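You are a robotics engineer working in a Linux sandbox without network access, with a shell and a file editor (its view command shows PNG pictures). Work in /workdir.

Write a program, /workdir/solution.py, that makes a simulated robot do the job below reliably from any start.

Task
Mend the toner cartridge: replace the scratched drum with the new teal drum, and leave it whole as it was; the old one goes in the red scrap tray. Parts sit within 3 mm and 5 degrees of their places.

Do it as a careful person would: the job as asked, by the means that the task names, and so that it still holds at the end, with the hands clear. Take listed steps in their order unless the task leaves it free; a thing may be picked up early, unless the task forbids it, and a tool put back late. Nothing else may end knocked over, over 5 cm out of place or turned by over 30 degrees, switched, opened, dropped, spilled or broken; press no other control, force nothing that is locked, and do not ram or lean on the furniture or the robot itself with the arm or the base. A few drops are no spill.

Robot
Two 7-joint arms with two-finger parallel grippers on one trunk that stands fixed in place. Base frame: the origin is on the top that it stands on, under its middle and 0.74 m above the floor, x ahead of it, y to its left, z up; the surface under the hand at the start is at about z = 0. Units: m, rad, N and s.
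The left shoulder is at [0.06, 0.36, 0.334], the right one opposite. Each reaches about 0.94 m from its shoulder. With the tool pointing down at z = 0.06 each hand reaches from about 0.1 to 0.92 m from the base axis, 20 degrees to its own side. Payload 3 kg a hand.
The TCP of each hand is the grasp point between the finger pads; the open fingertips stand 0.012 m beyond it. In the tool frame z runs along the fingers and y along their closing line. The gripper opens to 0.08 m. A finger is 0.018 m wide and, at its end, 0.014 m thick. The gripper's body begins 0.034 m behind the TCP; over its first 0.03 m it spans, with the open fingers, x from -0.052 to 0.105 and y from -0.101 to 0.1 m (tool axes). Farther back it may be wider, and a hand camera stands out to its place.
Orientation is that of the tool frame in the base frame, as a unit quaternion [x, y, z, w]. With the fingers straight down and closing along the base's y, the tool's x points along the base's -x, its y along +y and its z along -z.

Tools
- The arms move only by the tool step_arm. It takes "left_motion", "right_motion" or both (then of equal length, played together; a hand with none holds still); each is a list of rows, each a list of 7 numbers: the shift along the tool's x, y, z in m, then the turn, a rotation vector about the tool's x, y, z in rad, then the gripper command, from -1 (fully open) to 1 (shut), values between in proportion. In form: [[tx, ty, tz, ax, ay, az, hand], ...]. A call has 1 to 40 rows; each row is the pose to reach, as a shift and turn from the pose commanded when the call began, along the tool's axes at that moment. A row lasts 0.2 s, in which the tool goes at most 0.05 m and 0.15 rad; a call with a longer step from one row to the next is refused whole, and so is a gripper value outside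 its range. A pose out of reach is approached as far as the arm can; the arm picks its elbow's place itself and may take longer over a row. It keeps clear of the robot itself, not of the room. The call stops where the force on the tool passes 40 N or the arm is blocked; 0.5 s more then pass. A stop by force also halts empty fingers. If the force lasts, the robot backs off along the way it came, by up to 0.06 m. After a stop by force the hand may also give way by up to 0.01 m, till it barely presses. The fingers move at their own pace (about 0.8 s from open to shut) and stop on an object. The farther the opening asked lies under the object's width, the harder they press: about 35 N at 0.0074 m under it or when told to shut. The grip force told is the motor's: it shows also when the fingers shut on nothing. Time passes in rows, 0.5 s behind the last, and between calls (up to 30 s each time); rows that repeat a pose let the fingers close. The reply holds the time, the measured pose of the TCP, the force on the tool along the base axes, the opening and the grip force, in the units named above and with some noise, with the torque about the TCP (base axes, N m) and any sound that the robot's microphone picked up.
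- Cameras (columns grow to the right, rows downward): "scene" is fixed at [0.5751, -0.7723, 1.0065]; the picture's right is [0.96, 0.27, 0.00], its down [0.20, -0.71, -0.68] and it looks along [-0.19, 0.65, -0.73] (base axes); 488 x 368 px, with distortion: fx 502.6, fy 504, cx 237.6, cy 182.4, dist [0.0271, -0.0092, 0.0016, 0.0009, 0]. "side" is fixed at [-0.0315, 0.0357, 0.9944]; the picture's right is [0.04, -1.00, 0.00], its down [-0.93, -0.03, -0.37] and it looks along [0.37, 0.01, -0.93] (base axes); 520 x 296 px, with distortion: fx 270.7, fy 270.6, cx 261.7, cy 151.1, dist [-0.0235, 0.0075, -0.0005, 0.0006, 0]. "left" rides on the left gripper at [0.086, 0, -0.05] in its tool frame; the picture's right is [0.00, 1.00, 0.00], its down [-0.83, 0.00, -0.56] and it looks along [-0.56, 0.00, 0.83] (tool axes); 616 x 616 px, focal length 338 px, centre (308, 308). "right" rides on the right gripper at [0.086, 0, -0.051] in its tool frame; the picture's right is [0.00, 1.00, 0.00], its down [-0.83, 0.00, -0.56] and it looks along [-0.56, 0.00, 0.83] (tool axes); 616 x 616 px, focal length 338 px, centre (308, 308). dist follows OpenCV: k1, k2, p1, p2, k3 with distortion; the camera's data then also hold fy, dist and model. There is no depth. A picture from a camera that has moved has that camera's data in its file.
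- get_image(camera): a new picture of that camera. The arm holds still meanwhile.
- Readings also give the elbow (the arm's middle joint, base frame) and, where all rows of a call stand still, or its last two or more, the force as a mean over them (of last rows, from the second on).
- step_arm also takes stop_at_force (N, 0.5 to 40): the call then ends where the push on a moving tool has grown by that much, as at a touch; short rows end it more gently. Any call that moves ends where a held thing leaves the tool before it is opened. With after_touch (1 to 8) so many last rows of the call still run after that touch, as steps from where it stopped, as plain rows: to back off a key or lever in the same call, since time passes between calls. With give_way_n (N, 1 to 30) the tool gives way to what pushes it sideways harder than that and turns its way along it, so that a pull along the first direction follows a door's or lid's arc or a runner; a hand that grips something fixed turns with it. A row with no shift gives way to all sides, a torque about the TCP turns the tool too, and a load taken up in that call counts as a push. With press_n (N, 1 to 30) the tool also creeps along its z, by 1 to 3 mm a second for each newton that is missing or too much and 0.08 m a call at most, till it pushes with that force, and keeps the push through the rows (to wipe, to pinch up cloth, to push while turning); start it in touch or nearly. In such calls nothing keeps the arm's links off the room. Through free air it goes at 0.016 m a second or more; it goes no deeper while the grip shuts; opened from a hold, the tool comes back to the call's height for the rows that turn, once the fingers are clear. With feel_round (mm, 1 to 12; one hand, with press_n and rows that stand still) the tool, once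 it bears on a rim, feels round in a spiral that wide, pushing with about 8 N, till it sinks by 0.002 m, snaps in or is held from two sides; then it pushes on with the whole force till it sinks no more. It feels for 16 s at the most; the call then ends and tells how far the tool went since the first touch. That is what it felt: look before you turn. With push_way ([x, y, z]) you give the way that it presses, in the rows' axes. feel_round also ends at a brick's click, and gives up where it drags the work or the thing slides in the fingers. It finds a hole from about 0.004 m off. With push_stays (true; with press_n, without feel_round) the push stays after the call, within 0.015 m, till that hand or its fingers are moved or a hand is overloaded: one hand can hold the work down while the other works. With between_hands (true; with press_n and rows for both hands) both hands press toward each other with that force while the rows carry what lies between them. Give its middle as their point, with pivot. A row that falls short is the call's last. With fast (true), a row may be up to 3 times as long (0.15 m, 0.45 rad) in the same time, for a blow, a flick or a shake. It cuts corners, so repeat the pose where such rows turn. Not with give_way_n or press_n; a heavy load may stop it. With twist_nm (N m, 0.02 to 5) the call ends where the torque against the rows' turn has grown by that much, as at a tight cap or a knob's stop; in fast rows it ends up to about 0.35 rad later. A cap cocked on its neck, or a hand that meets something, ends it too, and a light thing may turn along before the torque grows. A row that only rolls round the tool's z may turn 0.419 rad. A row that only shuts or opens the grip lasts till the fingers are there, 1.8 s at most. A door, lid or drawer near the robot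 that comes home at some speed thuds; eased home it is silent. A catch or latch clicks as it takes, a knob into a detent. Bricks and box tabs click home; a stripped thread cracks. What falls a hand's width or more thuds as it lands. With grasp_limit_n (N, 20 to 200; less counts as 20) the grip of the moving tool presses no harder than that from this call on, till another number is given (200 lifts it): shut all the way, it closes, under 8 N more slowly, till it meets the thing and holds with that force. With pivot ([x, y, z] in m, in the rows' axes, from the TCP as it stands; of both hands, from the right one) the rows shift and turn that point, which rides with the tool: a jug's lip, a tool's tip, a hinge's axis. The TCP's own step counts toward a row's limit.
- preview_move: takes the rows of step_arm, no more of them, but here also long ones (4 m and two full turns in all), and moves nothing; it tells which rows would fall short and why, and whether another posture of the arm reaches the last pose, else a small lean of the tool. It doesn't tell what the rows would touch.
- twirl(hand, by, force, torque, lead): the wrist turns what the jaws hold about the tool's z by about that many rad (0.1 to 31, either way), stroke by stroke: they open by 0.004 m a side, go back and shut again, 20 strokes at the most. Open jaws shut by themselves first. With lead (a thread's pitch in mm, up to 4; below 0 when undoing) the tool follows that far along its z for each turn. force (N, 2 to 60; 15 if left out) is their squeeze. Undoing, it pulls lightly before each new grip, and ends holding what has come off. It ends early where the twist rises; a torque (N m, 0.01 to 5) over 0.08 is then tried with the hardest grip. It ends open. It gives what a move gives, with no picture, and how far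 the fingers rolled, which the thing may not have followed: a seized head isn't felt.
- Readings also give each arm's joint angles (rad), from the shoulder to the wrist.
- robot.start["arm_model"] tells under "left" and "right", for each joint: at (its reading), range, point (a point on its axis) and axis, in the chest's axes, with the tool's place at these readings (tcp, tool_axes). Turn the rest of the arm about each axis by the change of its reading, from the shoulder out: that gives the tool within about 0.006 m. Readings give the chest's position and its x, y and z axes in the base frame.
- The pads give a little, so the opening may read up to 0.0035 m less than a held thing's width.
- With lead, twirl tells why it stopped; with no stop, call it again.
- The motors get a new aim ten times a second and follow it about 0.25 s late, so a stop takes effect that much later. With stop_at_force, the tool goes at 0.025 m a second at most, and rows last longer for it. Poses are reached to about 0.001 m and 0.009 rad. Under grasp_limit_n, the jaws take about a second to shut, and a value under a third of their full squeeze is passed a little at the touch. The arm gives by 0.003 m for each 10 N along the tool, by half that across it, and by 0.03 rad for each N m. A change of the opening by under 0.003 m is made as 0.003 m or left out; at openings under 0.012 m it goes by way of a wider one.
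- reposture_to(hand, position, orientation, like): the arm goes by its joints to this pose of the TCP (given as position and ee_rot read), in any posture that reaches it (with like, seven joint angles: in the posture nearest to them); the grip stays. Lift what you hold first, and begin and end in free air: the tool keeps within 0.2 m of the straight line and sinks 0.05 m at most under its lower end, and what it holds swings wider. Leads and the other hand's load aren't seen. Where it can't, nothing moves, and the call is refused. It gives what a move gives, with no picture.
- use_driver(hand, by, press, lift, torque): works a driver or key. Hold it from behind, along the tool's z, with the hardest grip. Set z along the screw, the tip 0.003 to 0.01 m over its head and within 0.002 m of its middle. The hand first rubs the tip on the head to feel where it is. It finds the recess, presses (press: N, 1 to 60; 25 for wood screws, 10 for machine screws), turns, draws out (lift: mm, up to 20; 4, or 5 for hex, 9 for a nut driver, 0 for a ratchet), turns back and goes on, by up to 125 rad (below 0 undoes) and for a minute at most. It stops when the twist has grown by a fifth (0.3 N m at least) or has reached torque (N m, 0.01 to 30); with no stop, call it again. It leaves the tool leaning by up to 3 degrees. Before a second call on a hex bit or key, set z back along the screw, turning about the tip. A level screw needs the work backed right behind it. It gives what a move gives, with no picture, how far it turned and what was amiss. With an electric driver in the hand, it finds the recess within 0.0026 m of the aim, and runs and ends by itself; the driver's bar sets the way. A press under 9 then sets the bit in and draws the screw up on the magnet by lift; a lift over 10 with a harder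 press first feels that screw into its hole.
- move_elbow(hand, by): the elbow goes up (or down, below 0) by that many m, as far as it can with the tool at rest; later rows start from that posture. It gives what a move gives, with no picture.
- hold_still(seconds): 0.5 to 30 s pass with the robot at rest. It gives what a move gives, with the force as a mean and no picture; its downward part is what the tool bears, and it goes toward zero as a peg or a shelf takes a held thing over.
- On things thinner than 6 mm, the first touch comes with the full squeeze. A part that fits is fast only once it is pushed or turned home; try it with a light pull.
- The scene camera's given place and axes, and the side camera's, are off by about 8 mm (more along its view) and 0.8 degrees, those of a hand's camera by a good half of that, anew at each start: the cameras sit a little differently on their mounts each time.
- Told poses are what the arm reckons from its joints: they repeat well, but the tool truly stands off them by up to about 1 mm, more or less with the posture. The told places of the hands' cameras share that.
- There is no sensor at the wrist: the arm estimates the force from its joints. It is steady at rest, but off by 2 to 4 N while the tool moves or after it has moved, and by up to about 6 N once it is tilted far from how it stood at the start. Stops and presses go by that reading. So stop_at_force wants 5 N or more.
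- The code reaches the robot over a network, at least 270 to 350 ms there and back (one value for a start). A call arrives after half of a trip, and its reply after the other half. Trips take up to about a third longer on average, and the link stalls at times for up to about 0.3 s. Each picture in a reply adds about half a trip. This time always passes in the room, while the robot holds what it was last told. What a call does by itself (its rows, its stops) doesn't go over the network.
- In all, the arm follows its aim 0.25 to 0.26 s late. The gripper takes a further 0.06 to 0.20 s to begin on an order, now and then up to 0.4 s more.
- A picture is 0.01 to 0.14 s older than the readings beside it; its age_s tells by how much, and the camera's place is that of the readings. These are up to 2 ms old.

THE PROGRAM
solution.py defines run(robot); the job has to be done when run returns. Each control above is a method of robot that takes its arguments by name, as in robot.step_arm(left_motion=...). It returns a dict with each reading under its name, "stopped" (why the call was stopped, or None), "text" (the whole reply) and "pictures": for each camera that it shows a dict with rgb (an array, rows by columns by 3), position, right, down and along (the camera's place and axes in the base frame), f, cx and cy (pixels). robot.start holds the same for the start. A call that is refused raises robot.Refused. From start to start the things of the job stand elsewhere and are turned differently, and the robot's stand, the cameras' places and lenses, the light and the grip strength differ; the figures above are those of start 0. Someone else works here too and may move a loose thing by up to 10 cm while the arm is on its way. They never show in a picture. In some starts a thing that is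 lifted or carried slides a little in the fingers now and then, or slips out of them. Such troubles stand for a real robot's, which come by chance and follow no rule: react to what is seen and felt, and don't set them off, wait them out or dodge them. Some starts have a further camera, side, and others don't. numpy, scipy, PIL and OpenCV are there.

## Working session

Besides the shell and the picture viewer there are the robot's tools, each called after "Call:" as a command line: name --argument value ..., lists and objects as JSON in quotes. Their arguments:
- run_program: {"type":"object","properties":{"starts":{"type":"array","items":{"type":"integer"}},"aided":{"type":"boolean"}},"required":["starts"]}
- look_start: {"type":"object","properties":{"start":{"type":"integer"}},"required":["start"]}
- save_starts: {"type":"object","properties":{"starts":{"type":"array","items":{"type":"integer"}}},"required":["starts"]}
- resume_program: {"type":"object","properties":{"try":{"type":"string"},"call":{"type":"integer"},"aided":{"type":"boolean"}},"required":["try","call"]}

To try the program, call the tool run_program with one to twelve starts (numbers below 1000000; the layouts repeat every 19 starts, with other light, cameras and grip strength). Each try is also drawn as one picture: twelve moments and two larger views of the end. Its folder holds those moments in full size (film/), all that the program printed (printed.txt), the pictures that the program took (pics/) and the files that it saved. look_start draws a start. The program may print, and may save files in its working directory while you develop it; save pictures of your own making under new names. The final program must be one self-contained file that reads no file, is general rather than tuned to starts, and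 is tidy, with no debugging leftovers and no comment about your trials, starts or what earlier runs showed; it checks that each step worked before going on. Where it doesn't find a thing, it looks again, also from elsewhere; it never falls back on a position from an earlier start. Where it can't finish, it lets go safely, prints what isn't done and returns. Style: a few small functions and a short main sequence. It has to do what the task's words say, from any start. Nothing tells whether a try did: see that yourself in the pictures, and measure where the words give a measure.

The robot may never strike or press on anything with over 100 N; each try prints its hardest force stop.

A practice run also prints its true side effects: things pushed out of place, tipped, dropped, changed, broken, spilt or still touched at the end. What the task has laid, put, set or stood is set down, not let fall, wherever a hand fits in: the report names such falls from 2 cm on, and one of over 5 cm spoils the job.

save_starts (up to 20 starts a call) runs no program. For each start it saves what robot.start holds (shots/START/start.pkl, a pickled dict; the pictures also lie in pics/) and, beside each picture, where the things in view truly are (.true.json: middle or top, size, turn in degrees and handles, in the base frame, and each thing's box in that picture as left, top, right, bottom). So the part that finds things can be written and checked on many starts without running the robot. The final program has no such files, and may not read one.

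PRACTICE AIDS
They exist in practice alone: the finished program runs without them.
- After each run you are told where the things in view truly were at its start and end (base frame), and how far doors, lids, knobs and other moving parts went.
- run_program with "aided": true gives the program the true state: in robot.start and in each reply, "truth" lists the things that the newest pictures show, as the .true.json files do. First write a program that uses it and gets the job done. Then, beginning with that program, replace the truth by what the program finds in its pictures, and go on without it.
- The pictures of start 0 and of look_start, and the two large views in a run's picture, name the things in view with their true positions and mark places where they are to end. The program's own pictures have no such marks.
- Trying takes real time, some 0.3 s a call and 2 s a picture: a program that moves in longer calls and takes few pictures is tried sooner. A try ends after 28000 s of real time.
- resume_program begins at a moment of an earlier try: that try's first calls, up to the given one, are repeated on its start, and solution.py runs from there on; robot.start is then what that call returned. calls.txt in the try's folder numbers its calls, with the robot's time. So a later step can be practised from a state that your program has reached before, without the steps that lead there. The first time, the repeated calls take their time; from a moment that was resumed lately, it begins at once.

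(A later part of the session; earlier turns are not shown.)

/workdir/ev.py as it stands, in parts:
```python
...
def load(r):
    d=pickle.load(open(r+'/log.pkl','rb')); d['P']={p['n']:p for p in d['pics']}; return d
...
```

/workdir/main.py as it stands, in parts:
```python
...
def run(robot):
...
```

Call:
run_program --starts '[1,6,5,14,12]' --aided true

```text
start 1: the program ran to its end; ended at 1001 s after 901 calls; force stops 0; side effects: none; picture: runs/040_start1/film.png
truly, at the start (base frame, m): new teal drum middle [0.242, 0.133, 0.026], turned -96.0 degrees; bearing cap middle [0.098, 0.223, 0.046], turned -90.0 degrees; bearing cap middle [0.098, -0.043, 0.046], turned -90.0 degrees; drum guard middle [0.107, 0.09, 0.057], turned -90.0 degrees; scratched drum middle [0.098, 0.09, 0.034], turned -90.0 degrees; tray top [0.338, 0.09, 0.004], turned -90.0 degrees; cartridge leaflet middle [0.511, 0.126, 0.133], turned -87.0 degrees; red scrap tray middle [0.338, 0.09, 0.015], turned -90.0 degrees
truly, at the end (base frame, m): new teal drum middle [0.095, 0.046, 0.034], turned -90.0 degrees; bearing cap middle [0.096, 0.18, 0.046], turned -90.0 degrees; bearing cap middle [0.094, -0.086, 0.046], turned -91.0 degrees; drum guard middle [0.272, 0.487, 0.015], turned -51.0 degrees; scratched drum middle [0.333, 0.09, 0.017], turned -90.0 degrees; tray top [0.338, 0.09, 0.004], turned -90.0 degrees; red scrap tray middle [0.338, 0.09, 0.015], turned -90.0 degrees; drum cradle middle [0.242, 0.133, 0.012], turned -96.0 degrees; cartridge leaflet middle [0.511, 0.126, 0.133], turned -87.0 degrees; refilled toner cartridge middle [0.123, 0.047, 0.025], turned -90.0 degrees; six key cap middle [0.234, -0.158, 0.014], turned -90.0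 degrees; zero key cap middle [0.192, -0.15, 0.014], turned -90.0 degrees; back key cap middle [0.15, -0.158, 0.014], turned -90.0 degrees; lock key cap middle [0.234, -0.2, 0.014], turned -90.0 degrees; minus key cap middle [0.192, -0.2, 0.014], turned -90.0 degrees; key drying rack middle [0.196, -0.2, 0.007], turned -90.0 degrees
Trying again: the new drum slipped out of the fingers
Trying again: the fingers missed the new drum
Trying again: the fingers missed the new drum
Trying again: the fingers missed the new drum
Trying again: the fingers missed the new drum
shove [0.334 0.314] [0.    0.095] 0.0575
[0.339 0.404]
Trying again: the guard lies where it cannot be gripped
Trying again: the guard lies where it cannot be gripped
Trying again: the guard lies where it cannot be gripped
Trying again: the guard lies where it cannot be gripped
Trying again: the guard lies where it cannot be gripped
Trying again: the guard lies where it cannot be gripped
Trying again: the guard lies where it cannot be gripped
Trying again: the guard lies where it cannot be gripped
Trying again: the guard lies where it cannot be gripped
Trying again: the guard lies where it cannot be gripped
Trying again: the guard lies where it cannot be gripped
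Not done: put the guard on; slide the cartridge back

start 6: the program ran to its end; ended at 566 s after 350 calls; force stops 2, the hardest at 41 N; side effects: none; picture: runs/040_start6/film.png
truly, at the start (base frame, m): new teal drum middle [0.23, 0.029, 0.026], turned -93.0 degrees; bearing cap middle [0.098, 0.223, 0.046], turned -90.0 degrees; bearing cap middle [0.098, -0.043, 0.046], turned -90.0 degrees; drum guard middle [0.107, 0.09, 0.057], turned -90.0 degrees; scratched drum middle [0.098, 0.09, 0.034], turned -90.0 degrees; tray top [0.338, 0.09, 0.004], turned -90.0 degrees; cartridge leaflet middle [0.521, 0.089, 0.133], turned -88.0 degrees; red scrap tray middle [0.338, 0.09, 0.015], turned -90.0 degrees; drum cradle middle [0.23, 0.029, 0.012], turned -93.0 degrees; six key cap middle [0.234, -0.158, 0.014], turned -90.0 degrees; lock key cap middle [0.234, -0.2, 0.014], turned -90.0 degrees; zero key cap middle [0.192, -0.15, 0.014], turned -90.0 degrees; key chart middle [0.429, -0.36, 0.133], turned -90.0 degrees; refilled toner cartridge middle [0.126, 0.09, 0.025], turned -90.0 degrees
truly, at the end (base frame, m): new teal drum middle [0.097, 0.09, 0.034], turned -91.0 degrees; bearing cap middle [0.098, 0.223, 0.046], turned -91.0 degrees; bearing cap middle [0.095, -0.043, 0.046], turned -91.0 degrees; drum guard middle [0.105, 0.089, 0.057], turned -90.0 degrees; scratched drum middle [0.333, 0.09, 0.017], turned -90.0 degrees; tray top [0.338, 0.09, 0.004], turned -90.0 degrees; red scrap tray middle [0.338, 0.09, 0.015], turned -90.0 degrees; drum cradle middle [0.23, 0.029, 0.012], turned -93.0 degrees; refilled toner cartridge middle [0.125, 0.089, 0.025], turned -90.0 degrees; cartridge leaflet middle [0.521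, 0.089, 0.133], turned -88.0 degrees; six key cap middle [0.234, -0.158, 0.014], turned -90.0 degrees; zero key cap middle [0.192, -0.15, 0.014], turned -90.0 degrees; back key cap middle [0.15, -0.158, 0.014], turned -90.0 degrees; lock key cap middle [0.234, -0.2, 0.014], turned -90.0 degrees; minus key cap middle [0.192, -0.2, 0.014], turned -90.0 degrees; key drying rack middle [0.196, -0.2, 0.007], turned -90.0 degrees
shove [0.234 0.221] [-0.03  0.09] 0.0
[0.219 0.266]
The cartridge is mended.

start 5: the program ran to its end; ended at 649 s after 364 calls; force stops 1, the hardest at 40 N; side effects: none; picture: runs/040_start5/film.png
truly, at the start (base frame, m): new teal drum middle [0.277, 0.048, 0.026], turned -90.0 degrees; bearing cap middle [0.148, 0.223, 0.046], turned -90.0 degrees; bearing cap middle [0.148, -0.043, 0.046], turned -90.0 degrees; drum guard middle [0.157, 0.09, 0.057], turned -90.0 degrees; scratched drum middle [0.148, 0.09, 0.034], turned -90.0 degrees; tray top [0.388, 0.09, 0.004], turned -90.0 degrees; cartridge leaflet middle [0.555, 0.131, 0.133], turned -87.0 degrees; red scrap tray middle [0.388, 0.09, 0.015], turned -90.0 degrees; drum cradle middle [0.277, 0.048, 0.012], turned -90.0 degrees; six key cap middle [0.284, -0.158, 0.014], turned -90.0 degrees; lock key cap middle [0.284, -0.2, 0.014], turned -90.0 degrees; zero key cap middle [0.242, -0.15, 0.014], turned -90.0 degrees; refilled toner cartridge middle [0.177, 0.09, 0.025], turned -90.0 degrees; point key cap middle [0.284, -0.242, 0.014], turned -90.0 degrees; minus key cap middle [0.242, -0.2, 0.014], turned -90.0 degrees; key drying rack middle [0.246, -0.2, 0.007], turned -90.0 degrees
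truly, at the end (base frame, m): new teal drum middle [0.147, 0.09, 0.034], turned -90.0 degrees; bearing cap middle [0.147, 0.223, 0.046], turned -90.0 degrees; bearing cap middle [0.146, -0.043, 0.046], turned -90.0 degrees; drum guard middle [0.156, 0.09, 0.057], turned -90.0 degrees; scratched drum middle [0.383, 0.09, 0.017], turned -90.0 degrees; tray top [0.388, 0.09, 0.004], turned -90.0 degrees; refilled toner cartridge middle [0.175, 0.09, 0.025], turned -90.0 degrees; drum cradle middle [0.277, 0.048, 0.012], turned -90.0 degrees; red scrap tray middle [0.388, 0.09, 0.015], turned -90.0 degrees; cartridge leaflet middle [0.555, 0.131, 0.133], turned -87.0 degrees; zero key cap middle [0.242, -0.15, 0.014], turned -90.0 degrees; six key cap middle [0.284, -0.158, 0.014], turned -90.0 degrees; back key cap middle [0.2, -0.158, 0.014], turned -90.0 degrees; lock key cap middle [0.284, -0.2, 0.014], turned -90.0 degrees; minus key cap middle [0.242, -0.2, 0.014], turned -90.0 degrees; eight key cap middle [0.2, -0.2, 0.014], turned -90.0 degrees
Trying again: the right hand stopped in row 1 (right hand): the force on the tool passed its limit at 40 N (the readings are from after the stop); the commanded pose is now the measured one
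shove [0.278 0.241] [0.07 0.07] 0.0574
[0.349 0.31 ]
Trying again: the guard does not go into its seat
The cartridge is mended.

start 14: the program ran to its end; ended at 521 s after 304 calls; force stops 1, the hardest at 40 N; side effects: none; picture: runs/040_start14/film.png
truly, at the start (base frame, m): new teal drum middle [0.275, 0.048, 0.026], turned -92.0 degrees; bearing cap middle [0.148, 0.173, 0.046], turned -90.0 degrees; bearing cap middle [0.148, -0.093, 0.046], turned -90.0 degrees; drum guard middle [0.157, 0.04, 0.057], turned -90.0 degrees; scratched drum middle [0.148, 0.04, 0.034], turned -90.0 degrees; tray top [0.388, 0.04, 0.004], turned -90.0 degrees; cartridge leaflet middle [0.566, 0.035, 0.133], turned -90.0 degrees; red scrap tray middle [0.388, 0.04, 0.015], turned -90.0 degrees; key chart middle [0.479, -0.41, 0.133], turned -90.0 degrees; six key cap middle [0.284, -0.208, 0.014], turned -90.0 degrees; drum cradle middle [0.275, 0.048, 0.012], turned -92.0 degrees
truly, at the end (base frame, m): new teal drum middle [0.15, 0.038, 0.034], turned -89.0 degrees; bearing cap middle [0.148, 0.171, 0.046], turned -89.0 degrees; bearing cap middle [0.151, -0.095, 0.046], turned -89.0 degrees; drum guard middle [0.159, 0.038, 0.057], turned -89.0 degrees; scratched drum middle [0.383, 0.041, 0.017], turned -90.0 degrees; tray top [0.388, 0.04, 0.004], turned -90.0 degrees; refilled toner cartridge middle [0.178, 0.039, 0.025], turned -89.0 degrees; drum cradle middle [0.276, 0.048, 0.012], turned -92.0 degrees; red scrap tray middle [0.388, 0.04, 0.015], turned -90.0 degrees; cartridge leaflet middle [0.566, 0.035, 0.133], turned -90.0 degrees; zero key cap middle [0.242, -0.2, 0.014], turned -90.0 degrees; six key cap middle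 [0.284, -0.208, 0.014], turned -90.0 degrees; back key cap middle [0.2, -0.208, 0.014], turned -90.0 degrees; lock key cap middle [0.284, -0.25, 0.014], turned -90.0 degrees; minus key cap middle [0.242, -0.25, 0.014], turned -90.0 degrees; eight key cap middle [0.2, -0.25, 0.014], turned -90.0 degrees
shove [0.27  0.235] [0.08 0.05] 0.0573
[0.35  0.284]
The cartridge is mended.

start 12: the program ran to its end; ended at 541 s after 310 calls; force stops 0; side effects: none; picture: runs/040_start12/film.png
truly, at the start (base frame, m): new teal drum middle [0.279, -0.025, 0.026], turned -94.0 degrees; bearing cap middle [0.148, 0.173, 0.046], turned -90.0 degrees; bearing cap middle [0.148, -0.093, 0.046], turned -90.0 degrees; drum guard middle [0.157, 0.04, 0.057], turned -90.0 degrees; scratched drum middle [0.148, 0.04, 0.034], turned -90.0 degrees; tray top [0.388, 0.04, 0.004], turned -90.0 degrees; cartridge leaflet middle [0.556, 0.139, 0.133], turned -87.0 degrees; key chart middle [0.479, -0.41, 0.133], turned -90.0 degrees; six key cap middle [0.284, -0.208, 0.014], turned -90.0 degrees; lock key cap middle [0.284, -0.25, 0.014], turned -90.0 degrees; point key cap middle [0.284, -0.292, 0.014], turned -90.0 degrees; zero key cap middle [0.242, -0.2, 0.014], turned -90.0 degrees; minus key cap middle [0.242, -0.25, 0.014], turned -90.0 degrees; red scrap tray middle [0.388, 0.04, 0.015], turned -90.0 degrees; key drying rack middle [0.246, -0.25, 0.007], turned -90.0 degrees; drum cradle middle [0.279, -0.025, 0.012], turned -94.0 degrees
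truly, at the end (base frame, m): new teal drum middle [0.147, 0.039, 0.034], turned -90.0 degrees; bearing cap middle [0.147, 0.173, 0.046], turned -90.0 degrees; bearing cap middle [0.148, -0.093, 0.046], turned -90.0 degrees; drum guard middle [0.156, 0.04, 0.057], turned -90.0 degrees; scratched drum middle [0.383, 0.04, 0.017], turned -90.0 degrees; tray top [0.388, 0.04, 0.004], turned -90.0 degrees; refilled toner cartridge middle [0.176, 0.04, 0.025], turned -90.0 degrees; drum cradle middle [0.28, -0.025, 0.012], turned -94.0 degrees; red scrap tray middle [0.388, 0.04, 0.015], turned -90.0 degrees; cartridge leaflet middle [0.556, 0.139, 0.133], turned -87.0 degrees; zero key cap middle [0.242, -0.2, 0.014], turned -90.0 degrees; six key cap middle [0.284, -0.208, 0.014], turned -90.0 degrees; back key cap middle [0.2, -0.208, 0.014], turned -90.0 degrees; lock key cap middle [0.284, -0.25, 0.014], turned -90.0 degrees; minus key cap middle [0.242, -0.25, 0.014], turned -90.0 degrees; eight key cap middle [0.2, -0.25, 0.014], turned -90.0 degrees
shove [0.28 0.16] [-0.07  0.07] 0.0572
[0.211 0.23 ]
The cartridge is mended.
```

```bash
cd /workdir && cat > fs.py <<'E'
import pickle,glob,sys,subprocess
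for r in sorted(sum([glob.glob(f'runs/{a}_start*') for a in sys.argv[1:]],[])):
    d=pickle.load(open(r+'/log.pkl','rb'))
    for e in d['log']:
        if e.get('stopped') and ('limit' in e['stopped'] or 'blocked' in e['stopped']):
            print(r); print(subprocess.run(['python3','lg.py',r,str(e['n']-2),str(e['n']+1)],capture_output=True,text=True).stdout[:900])
E
python3 fs.py 040 037 | cut -c1-190; python3 lg.py runs/040_start1 228 345 | grep -v -e withdra | cut -c1-190
```

```text
runs/037_start6
96 123s bring>pull_of>feel L [170.7 142.   67.1] e[ 0.2 -0.1 11.2] o0.0 F[-1  0  1] STOP in row 12  C[ 107. -103.   46.] -90/0 O[107.  29.  34.] -90/15
97 126s bring>pull_of L [170.8 142.1  66.6] e[ 0.1  0.1 -0.5] o0.0 F[-6  1 27] 
98 127s bring>pull_of>feel R [114.4  30.3  69. ] e[  0.1   0.4 -12.6] o47.4 F[-2  1 -2] heard: pop STOP in row 3 ( G[116.  30.  58.] -90/0
99 132s bring>pull_of>move L [501.3 399.6 450. ] e[-0.9 -1.7  0.6] o0.0 F[-2 -2  0] 

runs/040_start14
292 499s _bring_>bring>push_ho>set_dow>hover>travel>move R [157.3  39.3  96.4] e[-1.4  0.8  0.8] o13.4 F[ 1  0 -1]  G[158.  39.  84.] -89/1
293 500s _bring_>bring>push_ho>set_dow>hover>move R [158.4  38.7  85.8] e[-0.3  0.2  0.2] o13.4 F[ 1  1 -1]  G[159.  39.  73.] -90/0
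294 504s _bring_>bring>push_ho>set_dow>feel R [158.6  37.9  69.3] e[-0.1 -0.6 17.7] o13.4 F[ 1  0 -1] heard: snap STOP in row 16  N[150.  38.  34.] -89/15 C[148. 171.  46.] -89/0 C[151. -95.
295 506s _bring_>bring>release>jaws R [158.5  37.9  69.2] e[-0.1  0.  -0.1] o35.5 F[ 1 -1 -1] 

runs/040_start5
69 103s _bring_>bring>grasp>hover>move R [155.6  46.6  89.7] e[0.  0.8 0.7] o35.4 F[1 0 2] 
70 106s _bring_>bring>grasp>feel R [155.7  46.1  67. ] e[0.1 0.3 0. ] o35.4 F[2 0 2] 
71 107s _bring_>bring>grasp>jaws R [156.3  44.7  67.3] e[ 0.6 -1.4  0.3] o13.6 F[ 1  0 -1] STOP in row 1 ( C[147. 178.  46.] -90/0 C[148. -88.  46.] -90/0 G[156.  45.  57.] -90/0 O[148.  45.
72 109s free_ha>release>jaws R [156.4  44.8  67.2] e[ 0.1  0.1 -0.1] o22.0 F[ 2  0 -1] 

runs/040_start6
275 434s _bring_>bring>push_ho>set_dow>hover>travel>move R [ 101.  -106.6   85. ] e[ 0.  -0.1 -0.1] o25.0 F[ 0  1 -3]  C[ 101. -102.   74.] -91/0
276 435s _bring_>bring>push_ho>set_dow>hover>move R [ 100.5 -106.    74.8] e[-0.5  0.5 -0.3] o25.0 F[-1  0 -2]  C[ 101. -102.   64.] -91/0
277 439s _bring_>bring>push_ho>set_dow>feel R [ 101.5 -106.8   57.2] e[ 0.5 -0.3 16.1] o25.0 F[-2  1 -1] heard: snap STOP in row 15  N[103.  30.  34.] -90/15 C[ 102. -103.   46.] -91/0 B[131
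278 441s _bring_>bring>release>jaws R [ 101.5 -106.8   57.2] e[0. 0. 0.] o32.0 F[-1  2 -3] 

runs/040_start6
321 513s _bring_>bring>push_ho>set_dow>hover>travel>move R [112.   30.5  95.9] e[ 0.9 -0.1  0.2] o47.4 F[-2  1 -2]  G[111.  30.  79.] -90/1
322 514s _bring_>bring>push_ho>set_dow>hover>move R [111.2  29.9  85.2] e[ 0.1 -0.7 -0.5] o47.4 F[-2  0 -2]  G[110.  30.  68.] -90/1
323 518s _bring_>bring>push_ho>set_dow>feel R [111.2  30.8  73.7] e[ 0.1  0.2 22. ] o47.4 F[-3  1 -7] heard: snap STOP in row 14  N[102.  31.  34.] -91/15 C[103. 164.  47.] -91/0 C[ 100. -10
324 520s _bring_>bring>release>jaws R [111.3  30.9  73.5] e[ 0.1  0.1 -0.2] o60.2 F[-2  0 -4]  N[101.  31.  34.] -91/15 C[103. 164.  46.] -91/0 C[ 100. -102.   46.] -91/0 G[111.  30.  57.] -

228 364s _bring_>bring>grasp>jaws R [246.9 182.8  31.6] e[ 0.   0.  -0.1] o22.8 F[ 1 -1  0] 
229 366s _bring_>bring>lift>move R [246.2 182.4  56.5] e[-0.7 -0.4 -0.1] o20.6 F[-1 -1 -1]  N[242. 133.  35.] -96/5
230 368s _bring_>bring>push_ho>set_dow>hover>travel>move R [186.5 147.7 105.2] e[91.3 52.6 38.1] o0.0 F[ 1 -1 -1] STOP in row 5 ( N[200. 140.  13.] -95/139
245 _bring_>bring>grasp>holds>reaches OK
246 _bring_>bring>grasp>holds>reaches OK
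247 390s _bring_>bring>grasp>hover>travel>move R [206.5 209.1  50.2] e[ 0.8  0.1 -0.2] o30.8 F[-1  0 -1] 
248 392s _bring_>bring>grasp>hover>move R [205.7 208.9  41. ] e[ 0.  -0.1  0.6] o30.8 F[ 0  0 -1] 
249 393s _bring_>bring>grasp>feel R [205.7 208.9  36.4] e[ 0.  -0.1 18. ] o30.8 F[-1 -1  1] STOP in row 3 (
250 395s _bring_>bring>grasp>release>jaws R [205.7 208.9  36.4] e[0. 0. 0.] o30.8 F[-1 -1  1] 
251 396s _bring_>bring>grasp>release>move R [205.8 208.7  76.4] e[-0.  -0.2  0. ] o30.8 F[-1  0 -1] 
262 _bring_>bring>grasp>holds>reaches OK
263 _bring_>bring>grasp>holds>reaches OK
264 _bring_>bring>grasp>holds>reaches OK
265 _bring_>bring>grasp>holds>reaches OK
266 415s _bring_>bring>grasp>hover>travel>move R [207.4 229.6  50.4] e[ 0.   0.6 -0.1] o31.5 F[ 1 -1 -1] 
267 416s _bring_>bring>grasp>hover>move R [207.  228.2  40.8] e[-0.4 -0.8  0.3] o31.5 F[ 1 -2  0] 
268 418s _bring_>bring>grasp>feel R [207.2 229.7  36.4] e[-0.2  0.7 17.9] o31.5 F[ 0 -1  1] STOP in row 5 (
269 420s _bring_>bring>grasp>release>jaws R [207.5 229.6  36.4] e[ 0.3 -0.1  0. ] o31.5 F[ 0 -1  0] 
270 421s _bring_>bring>grasp>release>move R [207.9 229.4  76.7] e[ 0.5 -0.4  0.3] o31.5 F[ 1  0 -2] 
281 _bring_>bring>grasp>holds>reaches OK
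282 _bring_>bring>grasp>holds>reaches OK
283 _bring_>bring>grasp>holds>reaches OK
284 _bring_>bring>grasp>holds>reaches OK
285 _bring_>bring>grasp>holds>reaches OK
286 _bring_>bring>grasp>holds>reaches OK
287 440s _bring_>bring>grasp>hover>travel>move R [203.3 209.   49.7] e[ 0.4 -0.2 -0.7] o30.9 F[ 0 -2  0] 
288 442s _bring_>bring>grasp>hover>move R [202.3 209.9  40.4] e[-0.6  0.7  0. ] o30.9 F[ 0 -2 -1] 
289 443s _bring_>bring>grasp>feel R [203.9 209.5  36.4] e[ 1.   0.3 18. ] o30.9 F[-1 -1  0] STOP in row 5 (
290 445s _bring_>bring>grasp>release>jaws R [203.9 209.5  36.4] e[0. 0. 0.] o30.9 F[ 0 -1  0] 
291 446s _bring_>bring>grasp>release>move R [203.7 208.8  76.3] e[-0.2 -0.6 -0.1] o30.9 F[-1 -1 -1] 
302 _bring_>bring>grasp>holds>reaches OK
303 _bring_>bring>grasp>holds>reaches OK
304 _bring_>bring>grasp>holds>reaches OK
305 _bring_>bring>grasp>holds>reaches OK
306 _bring_>bring>grasp>holds>reaches OK
307 _bring_>bring>grasp>holds>reaches OK
308 _bring_>bring>grasp>holds>reaches OK
309 _bring_>bring>grasp>holds>reaches OK
310 466s _bring_>bring>grasp>hover>travel>move R [203.1 230.2  50.5] e[-1.2  0.9  0.1] o30.8 F[ 0  0 -1] 
311 468s _bring_>bring>grasp>hover>move R [205.1 229.3  41.1] e[0.8 0.  0.7] o30.8 F[ 1  0 -1] 
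312 469s _bring_>bring>grasp>feel R [203.6 229.2  36.6] e[-0.7 -0.1 18.2] o30.8 F[ 1 -1  0] STOP in row 4 (
313 471s _bring_>bring>grasp>release>jaws R [203.6 229.1  36.7] e[ 0.  -0.1  0.1] o30.8 F[1 0 0] 
314 472s _bring_>bring>grasp>release>move R [204.3 229.5  75.9] e[ 0.7  0.3 -0.8] o30.8 F[1 1 1] 
325 _bring_>bring>grasp>holds>reaches OK
326 _bring_>bring>grasp>holds>reaches OK
327 _bring_>bring>grasp>holds>reaches OK
328 _bring_>bring>grasp>holds>reaches OK
329 _bring_>bring>grasp>holds>reaches OK
330 _bring_>bring>grasp>holds>reaches OK
331 _bring_>bring>grasp>holds>reaches OK
332 _bring_>bring>grasp>holds>reaches OK
333 _bring_>bring>grasp>holds>reaches OK
334 _bring_>bring>grasp>holds>reaches OK
335 493s _bring_>bring>grasp>hover>travel>move R [206.7 189.7  51.1] e[-0.5  0.8  0.7] o30.8 F[-1  0 -1] 
336 494s _bring_>bring>grasp>hover>move R [207.3 187.7  39. ] e[ 0.1 -1.2 -1.4] o30.8 F[-1  1 -1] 
337 497s _bring_>bring>grasp>feel R [207.4 189.   19.1] e[0.2 0.1 0.7] o30.9 F[ 0 -1 -1] 
338 498s _bring_>bring>grasp>jaws R [207.3 189.4  19.5] e[-0.1  0.4  0.4] o22.4 F[0 0 0]  N[203. 139.  13.] -96/139
339 500s _bring_>bring>lift>move R [207.2 189.2  44.5] e[-0.1 -0.2 -0. ] o22.4 F[-1 -1 -3]  N[203. 139.  38.] -96/139
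340 503s _bring_>bring>push_ho>set_dow>hover>travel>move R [95.3 95.1 67.8] e[-0.  -0.1 -0.8] o22.4 F[ 1 -1 -1]  N[95. 45. 61.] -90/139
341 504s _bring_>bring>push_ho>set_dow>hover>move R [95.7 94.7 58.6] e[ 0.4 -0.5  0. ] o22.4 F[ 1 -1 -2]  N[95. 44. 52.] -91/140
342 508s _bring_>bring>push_ho>set_dow>feel R [95.7 95.8 40.6] e[0.4 0.6 6.4] o22.4 F[ 0  0 -1] STOP in row 15  N[96. 46. 34.] -90/139
343 510s _bring_>bring>release>jaws R [95.4 94.9 40.7] e[-0.3 -0.9  0.1] o31.5 F[ 0  0 -1]  N[95. 45. 34.] -90/135
344 512s _bring_>bring>release>move R [95.5 95.3 80.3] e[ 0.2  0.2 -0.4] o31.5 F[ 0  0 -1] 
```

```bash
cd /workdir; wc main.py; cat main.py | sed -n 1,420p
```

```text
  736  4364 36760 main.py
"""Replace the drum of a toner cartridge.

The right hand looks and handles every part; the left hand holds the cartridge down while a
part is pulled off. A pose is (x, y, z, yaw, lean, roll), in metres and degrees. A thing's x
runs along the drum, and a hand at a thing's pose points down and closes across it.
"""
import itertools
import re
from collections import namedtuple
from contextlib import suppress
from dataclasses import dataclass

import cv2
import numpy as np
from scipy.ndimage import gaussian_filter1d, map_coordinates
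from scipy.optimize import least_squares
from scipy.spatial.transform import Rotation as Rot


class Trouble(Exception):
    """A step did not work."""


# ---------------------------------------------------------------- geometry

DOWN = Rot.from_euler("y", 180, degrees=True)


def frame(pose):
    return Rot.from_euler("ZYX", pose[3:], degrees=True)


def placed(points, pose):
    """Points that are given from a pose, in the base frame."""
    return frame(pose).apply(points) + pose[:3]


def pose_of(place, turn, rough_yaw):
    angles = turn.as_euler("ZYX", degrees=True)
    angles[0] += 360 * round((rough_yaw - angles[0]) / 360)
    return np.r_[place, angles]


def beside(pose, offset):
    """The pose that is shifted along this one's axes, and turned if the offset has angles too."""
    offset = np.r_[offset, 0, 0, 0][:6]
    return pose_of(placed(offset[:3], pose), frame(pose) * frame(offset), pose[3] + offset[3])


def offset_of(pose, origin):
    back = frame(origin).inv()
    return pose_of(back.apply(pose[:3] - origin[:3]), back * frame(pose), pose[3] - origin[3])


def at_height(pose, z):
    return np.r_[pose[:2], z, pose[3:]]


def raised(pose, by):
    return at_height(pose, pose[2] + by)


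def apart(a, b):
    return np.linalg.norm(a[:2] - b[:2])


def within(pose, goal, tolerance):
    return np.all(abs(offset_of(pose, goal)[:len(tolerance)]) <= tolerance)


def box(length, width, height):
    return np.array(list(itertools.product((-length / 2, length / 2), (-width / 2, width / 2), (-height, 0))))


def tube(length, radius):
    turns = np.radians(np.arange(0, 360, 15))
    return np.array([[x, radius * np.cos(a), radius * np.sin(a)] for a in turns for x in (-length / 2, length / 2)])


def spine(thing, pose):
    """Points on the map along the middle of a long thing."""
    return placed(np.outer(np.linspace(-0.45, 0.45, 23), [np.ptp(thing.shape[:, 0]), 0, 0]), pose)[:, :2]


def hand_shape(opening):
    """Points of the fingertips, the gripper's body and its camera."""
    fingers = itertools.product((-0.009, 0, 0.009), np.outer((-1, 1), opening / 2 + np.array([0, 0.007, 0.014])).flat, [-0.012])
    body = itertools.product(np.linspace(-0.03, 0.05, 9), np.linspace(-0.11, 0.11, 23), [0.034, 0.06, 0.09])
    camera = itertools.product(np.linspace(-0.105, -0.035, 8), np.linspace(-0.02, 0.02, 5), [0.034])
    return np.array([*fingers, *body, *camera])


def intrusion(points, blocks):
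    """How deep these points reach under the tops of the blocks, each given as (top, length, width)."""
    depths = [-points[:, 2].min()]
    for top, length, width in blocks:
        x, y, z = frame(top).inv().apply(points - top[:3]).T
        depths.append(np.max(-z[(abs(x) < length / 2) & (abs(y) < width / 2)], initial=0))
    return max(depths)


# ---------------------------------------------------------------- the things

# shape: its corners; levels: the heights between which it may lie; tilts: how far it may lean and roll;
# colour: ranges of hue, saturation and value; cue: what makes it stand out, from red, green and blue;
# marks: how many pixels of another colour may cross it.
Thing = namedtuple("Thing", "name shape levels tilts colour cue marks", defaults=[1])
GUARD = Thing("guard", box(0.2444, 0.0577, 0.0105), (0.005, 0.08), (20, 50),
              ((10, 32), (150, 255), (50, 999)), lambda r, g, b: r - b)
NEW_DRUM = Thing("new drum", tube(0.2256, 0.0116), (0.005, 0.09), (20, 0),
                 ((140, 195), (105, 255), (35, 999)), lambda r, g, b: np.maximum(g - r, 0), 15)
OLD_DRUM = NEW_DRUM._replace(name="old drum", shape=tube(0.2242, 0.011), colour=((70, 160), (25, 105), (35, 999)))
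CAP = Thing("cap", box(0.0107, 0.0255, 0), (0.01, 0.08), (30, 30),
            ((-60, 300), (0, 110), (100, 999)), lambda r, g, b: (r + g + b) ** 3 / 3e5)
LABEL = Thing("cartridge", box(0.0845, 0.0246, 0), (0.046, 0.054), (0, 0),
              ((-60, 300), (0, 90), (100, 999)), lambda r, g, b: r + g + b)
TRAY = Thing("scrap tray", box(0.31, 0.084, 0.03), (0.026, 0.034), (0, 0),
             ((-20, 17), (75, 200), (30, 999)), lambda r, g, b: r - g)

# offset: the hand's from the part; width: between the pads; opening: for coming and going;
# skew: how far the hand stands aside, or is rolled round a drum, to take it. The holds are listed best first.
Hold = namedtuple("Hold", "offset width opening skew", defaults=[(0, 0, 0)])
GUARD_HOLDS = ([Hold((0, 0, 0.015, 0, lean, 0), 0.0133, 0.035) for lean in (0, -10, 10, -20, 20)]
               + [Hold((x, 0, 0.005, 0, lean, 0), 0.0577, 0.068) for x in (0.05, -0.05, 0.09, -0.09) for lean in (0, -10, 10)]
               + [Hold((0, 0, 0.016, yaw, lean, 0), 0.048, 0.06) for lean in (0, -15, 15) for yaw in (90, -90)])
DRUM_HOLDS = [Hold((x, 0, 0.0055), 0.0225, 0.031, (0, y, 0, 0, 0, roll))
              for y, roll in ((0, 0), (0.003, 0), (-0.003, 0), (0, -20), (0, 20), (0, -30), (0, 30))
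              for x in (0, 0.025, -0.025, 0.05, -0.05, 0.07, -0.07, 0.09, -0.09)]
CAP_HOLDS = {end: [Hold((0.003 * end, 0, 0.002, 0, lean, 0), 0.0251, 0.032) for lean in leans]
             for end, leans in ((1, (0, -6, -12, 6, 12)), (-1, (6, 12, 0, -6, -12)))}

# Offsets from the cartridge's pose, which is on the table under the middle of its drum.
LABEL_PLACE = np.array([0, -0.0617, 0.0498])
GUARD_SEAT, DRUM_SEAT = np.array([0, -0.009, 0.052]), np.array([0, 0, 0.034])
CAP_SEAT = {end: (0.133 * end, 0, 0.055) for end in (1, -1)}
CAP_REST = {end: (0.1 * end, -0.0612, 0.068) for end in (1, -1)}

# The blocks that stand in the hand's way: the place of the top (of a part: its height), the length and the width.
HOPPER = (0, -0.059, 0.0498), 0.282, 0.042
BULK = {"guard": [(0, 0.245, 0.058), (0.0185, 0.05, 0.016)], "cap": [(0, 0.014, 0.028)],
        "old drum": [(0.012, 0.27, 0.025)], "new drum": [(0.012, 0.27, 0.025)]}

# Where the left hand presses on the hopper, clear of the right arm.
GUARD_BRACE = (0.11, -0.056, 0.0498, -54, 45, 17)
CAP_BRACE = {1: (-0.03, -0.049, 0.0498, -115, 50, -20), -1: (0.035, -0.049, 0.0498, -100, 42, -8)}

GUARD_ON_TABLE, DRUM_IN_TRAY = 0.01, (0, 0.005, -0.013)
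SEATED, ASIDE = (0.003, 0.003, 0.003), (0.03, 0.036, 0.006)
LEEWAY = np.array([(-0.005, 0, 0, 0, 0, 0), (0.01, 0.015, 0, 0, 0, 0)])
ATTEMPTS = 12

PARK = np.array([0.5, 0.4, 0.45, 0, 0, 0])
OVERVIEW = np.array([0.28, 0.08, 0.30, 90, 25, 0])
OVERVIEW_JOINTS = [0.8, 0.12, 0.4, 1.98, -0.2, 1.47, -0.3]
SURVEY = np.array([(0.36, 0.05, 0.28, 0, 15, 0), OVERVIEW, (0.26, 0.05, 0.28, 180, 10, 0),
                   (0.28, 0.0, 0.17, 90, -5, 0), (0.2, 0.08, 0.14, 90, 15, 0), (0.3, 0.25, 0.25, 90, 10, 0)])
SEARCH = ((0, 0, 0), (-0.08, 0, 0.1), (0.08, 0, 0.1), (0, 0.07, 0.04), (0, -0.07, 0.04))
OWN_FEET = ((0.06, 0.36, 0.105), (0.06, -0.36, 0.105), (0, 0, 0.06))


# ---------------------------------------------------------------- seeing

MAP_CORNER, MAP_CELL = np.array([-0.1, -0.35]), 0.001
MAP = MAP_CORNER + MAP_CELL * np.mgrid[:700, :950].T


class View:
    """A picture of the hand camera, with the camera's place corrected for how it sits on its mount."""

    def __init__(self, picture, mount, gain=1):
        axes = np.array([picture["right"], picture["down"], picture["along"]]).T
        self.origin = picture["position"] + axes @ mount[:3]
        self.axes = axes @ Rot.from_rotvec(mount[3:]).as_matrix()
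        self.rgb, self.f = np.float32(picture["rgb"] * gain), picture["f"]
        self.centre = np.array([picture["cx"], picture["cy"]]) - 0.5

    def pixels(self, points):
        seen = (points - self.origin) @ self.axes
        return seen[..., :2] / np.maximum(seen[..., 2:], 1e-3) * self.f + self.centre

    def rays(self, pixels):
        rays = np.c_[(pixels - self.centre) / self.f, np.ones(len(pixels))] @ self.axes.T
        return rays / np.linalg.norm(rays, axis=1, keepdims=True)

    def colours(self, points):
        return cv2.remap(self.rgb, self.pixels(points).astype(np.float32), None, cv2.INTER_LINEAR)


def blur(image, sigma):
    return cv2.GaussianBlur(image, (0, 0), sigma)


def calibrate(pictures):
    """The shift and turn of the camera on its mount at which the rays to common features meet."""
    sift = cv2.SIFT_create(3000, contrastThreshold=0.012)
    features = [sift.detectAndCompute(cv2.cvtColor(p["rgb"], cv2.COLOR_RGB2GRAY), None) for p in pictures]
    pairs = []
    for (i, (keys_a, marks_a)), (j, (keys_b, marks_b)) in itertools.combinations(enumerate(features), 2):
        matches = [m for m, n in cv2.BFMatcher().knnMatch(marks_a, marks_b, k=2) if m.distance < 0.75 * n.distance]
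        both = np.array([keys_a[m.queryIdx].pt + keys_b[m.trainIdx].pt for m in matches]).reshape(-1, 4)
        pairs.append((i, j, both[np.linalg.norm(both[:, :2] - both[:, 2:], axis=1) > 4]))

    def misses(mount):
        views, out = [View(p, mount) for p in pictures], [mount[:3] / 0.01, mount[3:] / 0.02]
        for i, j, both in pairs:
            a, b, base = views[i].rays(both[:, :2]), views[j].rays(both[:, 2:]), views[j].origin - views[i].origin
            across_a, across_b = np.cross(base, a), np.cross(base, b)
            out.append(views[i].f * (across_a * b).sum(1) / np.sqrt((across_a ** 2 + across_b ** 2).sum(1)))
        return np.concatenate(out)

    mount = np.zeros(6)
    for scale in (6, 2, 0.5):
        mount = least_squares(misses, mount, loss="cauchy", f_scale=scale, x_scale=0.01).x
    return mount


def blobs(view, thing):
    """The hulls of the areas that have a thing's colour, taken at ever higher brightness."""
    hsv = cv2.cvtColor(blur(view.rgb, 0.8), cv2.COLOR_RGB2HSV)
    hsv[..., 0], hsv[..., 1] = (hsv[..., 0] + 60) % 360 - 60, hsv[..., 1] * 255
    coloured = cv2.inRange(hsv, *np.array(thing.colour, float).T.copy())
    for floor in range(thing.colour[2][0], 260, 15):
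        mask = cv2.morphologyEx(coloured * (hsv[..., 2] > floor), cv2.MORPH_OPEN, np.ones((3, 3)))
        mask = cv2.morphologyEx(mask, cv2.MORPH_CLOSE, np.ones((thing.marks, thing.marks)))
        for contour in cv2.findContours(mask, cv2.RETR_LIST, cv2.CHAIN_APPROX_SIMPLE)[0]:
            if cv2.contourArea(contour) > 150:
                yield cv2.convexHull(contour)[:, 0]


def patches(views, thing):
    """Rough poses of the patches that have a thing's colour and size, the best first."""
    size, found = np.ptp(thing.shape, axis=0)[:2], []
    for view in views:
        for hull in blobs(view, thing):
            rays = view.rays(hull)
            middle, sides, yaw = cv2.minAreaRect(np.float32(rays[:, :2] / -rays[:, 2:]))
            if (sides[0] > sides[1]) != (size[0] > size[1]):
                sides, yaw = sides[::-1], yaw + 90
            depth = view.origin[2] - np.clip(view.origin[2] - size.max() / max(sides), *thing.levels)
            misfit = np.max(abs(depth * np.array(sides) - size) / (0.005 + 0.15 * size))
            if misfit < 1:
                found.append((misfit, [*(view.origin + depth * np.r_[middle, -1]), yaw % 180, 0, 0]))
    return distinct([np.array(pose) for _, pose in sorted(found)], 0.005)


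def distinct(poses, gap):
    kept = []
    for pose in poses:
        if all(np.linalg.norm((pose - other)[:3]) > gap for other in kept):
            kept.append(pose)
    return kept


def rim(pixels):
    """Points along the hull of these pixels, as weights of the pixels, and the outward normals there."""
    hull = cv2.convexHull(pixels.astype(np.float32), returnPoints=False).ravel()
    weights, normals, unit = [], [], np.eye(len(pixels))
    for a, b in zip(hull, np.roll(hull, -1)):
        side = pixels[b] - pixels[a]
        length = np.linalg.norm(side)
        count = int(min(40, length / 2 + 0.5))
        for share in (np.arange(count) + 0.5) / max(count, 1):
            weights.append((1 - share) * unit[a] + share * unit[b])
            normals.append([side[1] / length, -side[0] / length])
    return np.array(weights), np.array(normals)


def edges(view, thing, pose, reach):
    """Points of a thing's outline, their normals, the strongest edge near each, and whether it is clear."""
    weights, normals = rim(view.pixels(placed(thing.shape, pose)))
    points, steps = weights @ thing.shape, np.arange(-reach - 2, reach + 2.1, 0.25)
    lines = view.pixels(placed(points, pose))[:, None] + steps[:, None] * normals[:, None]
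    colours = [map_coordinates(view.rgb[..., c], [lines[..., 1], lines[..., 0]], order=1, cval=np.nan) for c in range(3)]
    falls = np.nan_to_num(-gaussian_filter1d(thing.cue(*colours), 3, order=1, axis=1))[:, 8:-8]
    clear = falls.max(1) > max(0.2, 0.3 * np.percentile(falls.max(1), 75))
    return points, normals, lines[np.arange(len(lines)), falls.argmax(1) + 8], clear


def outline(views, thing, pose, tilts, ends=min):
    """Fit a thing's outline to the edges in the pictures: how well its ends and sides fit, and its pose."""
    play = np.array([0.008, 0.008, min(0.01, np.ptp(thing.levels)), 5, *np.multiply(tilts, 0.4)]) + 1e-6
    for reach in (14, 8, 4, 2):
        seen = [edges(view, thing, pose, reach) for view in views]

        def misses(trial):
            return np.concatenate([((view.pixels(placed(points, trial)) - edge) * normals).sum(1) * clear
                                   for view, (points, normals, edge, clear) in zip(views, seen)])

        pose = least_squares(misses, pose, bounds=(pose - play, pose + play), loss="cauchy", f_scale=reach / 5, x_scale=play).x
    points, _, _, clear = map(np.concatenate, zip(*seen))
    fits, side = clear & (abs(misses(pose)) < 1.3), np.trunc(points[:, 0] / thing.shape[:, 0].max() * 1.001)
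    near_end, sides, far_end = (fits[side == k].sum() / max(1, (side == k).sum()) for k in (-1, 0, 1))
    return min(sides, ends(near_end, far_end)), pose


def find(views, thing, near):
    """The exact pose of a thing near a rough one: flat if that fits, else tilted, else with one end hidden; or None."""
    roughs = [pose for pose in patches(views, thing) if apart(pose, near) < 0.13][:12]
    long = np.ptp(thing.shape[:, 0]) > 0.2
    for tilts, ends, enough in (((0, 0), min, 0.7), (thing.tilts, min, 0.45), (thing.tilts, max if long else min, 0.55)):
        fit, pose = max((outline(views, thing, pose, tilts, ends) for pose in roughs), key=lambda f: f[0], default=(0, None))
        if fit > enough:
            pose[3] += 180 * round((near[3] - pose[3]) / 180)
            return pose
    return None


def bare_table(views):
    """A mask of the map where the table is bare: grey, without edges, and of the same grain in two views."""
    grains = []
    for view in views:
        plan = blur(view.colours(np.dstack([MAP, 0 * MAP[..., 0]])), 1.5) + 1
        light = np.log(plan.mean(2))
        plain = (np.hypot(*np.gradient(light)) < 0.035) & (plan.min(2) > np.maximum(30, 0.65 * plan.max(2)))
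        plain = cv2.morphologyEx(plain.astype(np.uint8), cv2.MORPH_OPEN, np.ones((15, 15)))
        grain = np.clip(light - blur(light, 3), -0.02, 0.02) * plain
        grains.append((grain / np.sqrt(blur(grain ** 2, 10) + 1e-6), plain > 0))
    return np.any([(blur(a * b, 10) > 0.45) & plain_a & plain_b
                   for (a, plain_a), (b, plain_b) in itertools.combinations(grains, 2)], axis=0)


def free_places(views, taken, near):
    """Poses with room for the guard on the bare table, outside the taken (pose, length, width), the best first."""
    free = bare_table(views).astype(np.uint8)
    for pose, length, width in taken:
        corners = (placed(box(length, width, 0), pose)[:, :2] - MAP_CORNER) / MAP_CELL
        cv2.fillConvexPoly(free, cv2.convexHull(corners.astype(np.int32)), 0)
    for x, y, radius in OWN_FEET:
        free[np.linalg.norm(MAP.clip(max=[1, 0.36]) - [x, y], axis=2) < radius] = 0
    room = cv2.distanceTransform(free, cv2.DIST_L2, 3) * MAP_CELL
    poses = np.array([(x, y, GUARD_ON_TABLE, yaw, 0, 0)
                      for x in np.arange(0.04, 0.34, 0.005) for y in np.arange(-0.2, 0.43, 0.01) for yaw in range(75, 181, 15)])
    cells = np.array([(spine(GUARD, pose) - MAP_CORNER) / MAP_CELL for pose in poses]).astype(int)
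    gaps = room[cells[..., 1], cells[..., 0]].min(1) - 0.031
    merit = np.minimum(gaps, 0.012) - 0.05 * np.linalg.norm(poses[:, :2] - near[:2], axis=1) - abs(poses[:, 3] - 90) / 1e4
    return distinct(poses[[i for i in np.argsort(-merit) if gaps[i] > 0.003]], 0.025)


# ---------------------------------------------------------------- moving

class Hand:
    def __init__(self, robot, side):
        self.robot, self.side, self.pose = robot, side, np.zeros(6)
        self.width, self.load = 0.08, None
        self.read(robot.start)

    def read(self, reply):
        """Take in the readings, keep track of the held part and notice when it is gone."""
        self.reply, self.opening = reply, reply[self.side + "_opening"]
        self.pose = pose_of(reply[self.side + "_position"], Rot.from_quat(reply[self.side + "_ee_rot"]) * DOWN, self.pose[3])
        if self.load:
            part = self.load
            part.pose = beside(self.pose, offset_of(np.zeros(6), part.hold.offset))
            if self.opening < part.hold.width - 0.006:
                self.load = None
                raise Trouble(f"the {part.thing.name} slipped out of the fingers")

    def steps(self, way, step=0.041, turn=7.1):
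        poses = [self.pose]
        for pose in way:
            change = pose - poses[-1]
            count = int(max(np.linalg.norm(change[:3]) / step, np.linalg.norm(change[3:]) / turn)) + 1
            poses.extend(np.linspace(poses[-1], pose, count + 1)[1:])
        return poses[1:]

    def motion(self, poses):
        back = (frame(self.pose) * DOWN).inv()
        rows = [[*back.apply((p - self.pose)[:3]), *(back * frame(p) * DOWN).as_rotvec(), 1 - self.width / 0.04] for p in poses]
        return {self.side + "_motion": np.array(rows).tolist()}

    def play(self, poses, **options):
        """Go through the poses, a row each, and return what the robot told; a row that falls a little short is passed."""
        told = ""
        while poses:
            self.read(self.robot.step_arm(**self.motion(poses[:40]), **options))
            stop, told = self.reply["stopped"] or "", told + self.reply["text"]
            short = re.search(r"row (\d+): [^)]*short by ([\d.]+) m", self.reply["text"])
            if "left the tool" in stop:
                done = int(re.search(r"row (\d+)", stop)[1]) - 1
            elif stop and "stop_at_force" not in options:
                raise Trouble(f"the {self.side} hand {stop}")
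            elif stop or (short and float(short[2]) > 0.004):
                break
            else:
                done = int(short[1]) if short else 40
            poses = self.steps(poses[done:])
        return told

    def reaches(self, *way):
        poses = self.steps(way, 0.04, 15)
        return "every row is in reach" in self.robot.preview_move(**self.motion(poses[-40:]))["text"]

    def move(self, *way, step=0.04):
        return self.play(self.steps(way, step, 7))

    def travel(self, pose, height):
        """Up to that height, where a load is levelled, across, and on to the pose; far ways lead through the open middle."""
        up, via = at_height(self.pose, max(height, self.pose[2])), [pose]
        if self.load:
            up[4:] = pose[4:]
        past_other_arm = max(pose[1], self.pose[1]) > 0.28 and apart(pose, self.pose) > 0.12
        if height < 0.25 and (abs(pose[3] - self.pose[3]) > 30 or past_other_arm):
            via = [np.array([0.28, 0.1, 0, yaw, 0, 0]) for yaw in (self.pose[3], pose[3])] + via
        self.move(up, *(at_height(p, max(height, pose[2])) for p in via), pose)

    def hover(self, pose, height):
        """Come to a pose from above, in two goes: the second takes out what the first left over."""
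        self.travel(raised(pose, 0.01), height)
        if apart(self.pose, pose) < 0.02:
            self.move(pose, step=0.004)
        if np.linalg.norm((self.pose - pose)[:3]) > 0.003:
            raise Trouble(f"the {self.side} hand cannot reach its place")

    def feel(self, start, pose, force=6, step=0.0015):
        """Go slowly along the line between two poses, unless something pushes back first."""
        count = int(np.linalg.norm((pose - start)[:3]) / step) + 2
        return self.play(list(np.linspace(start, pose, count)[1:]), stop_at_force=force)

    def jaws(self, width):
        self.width, self.load = width, None
```

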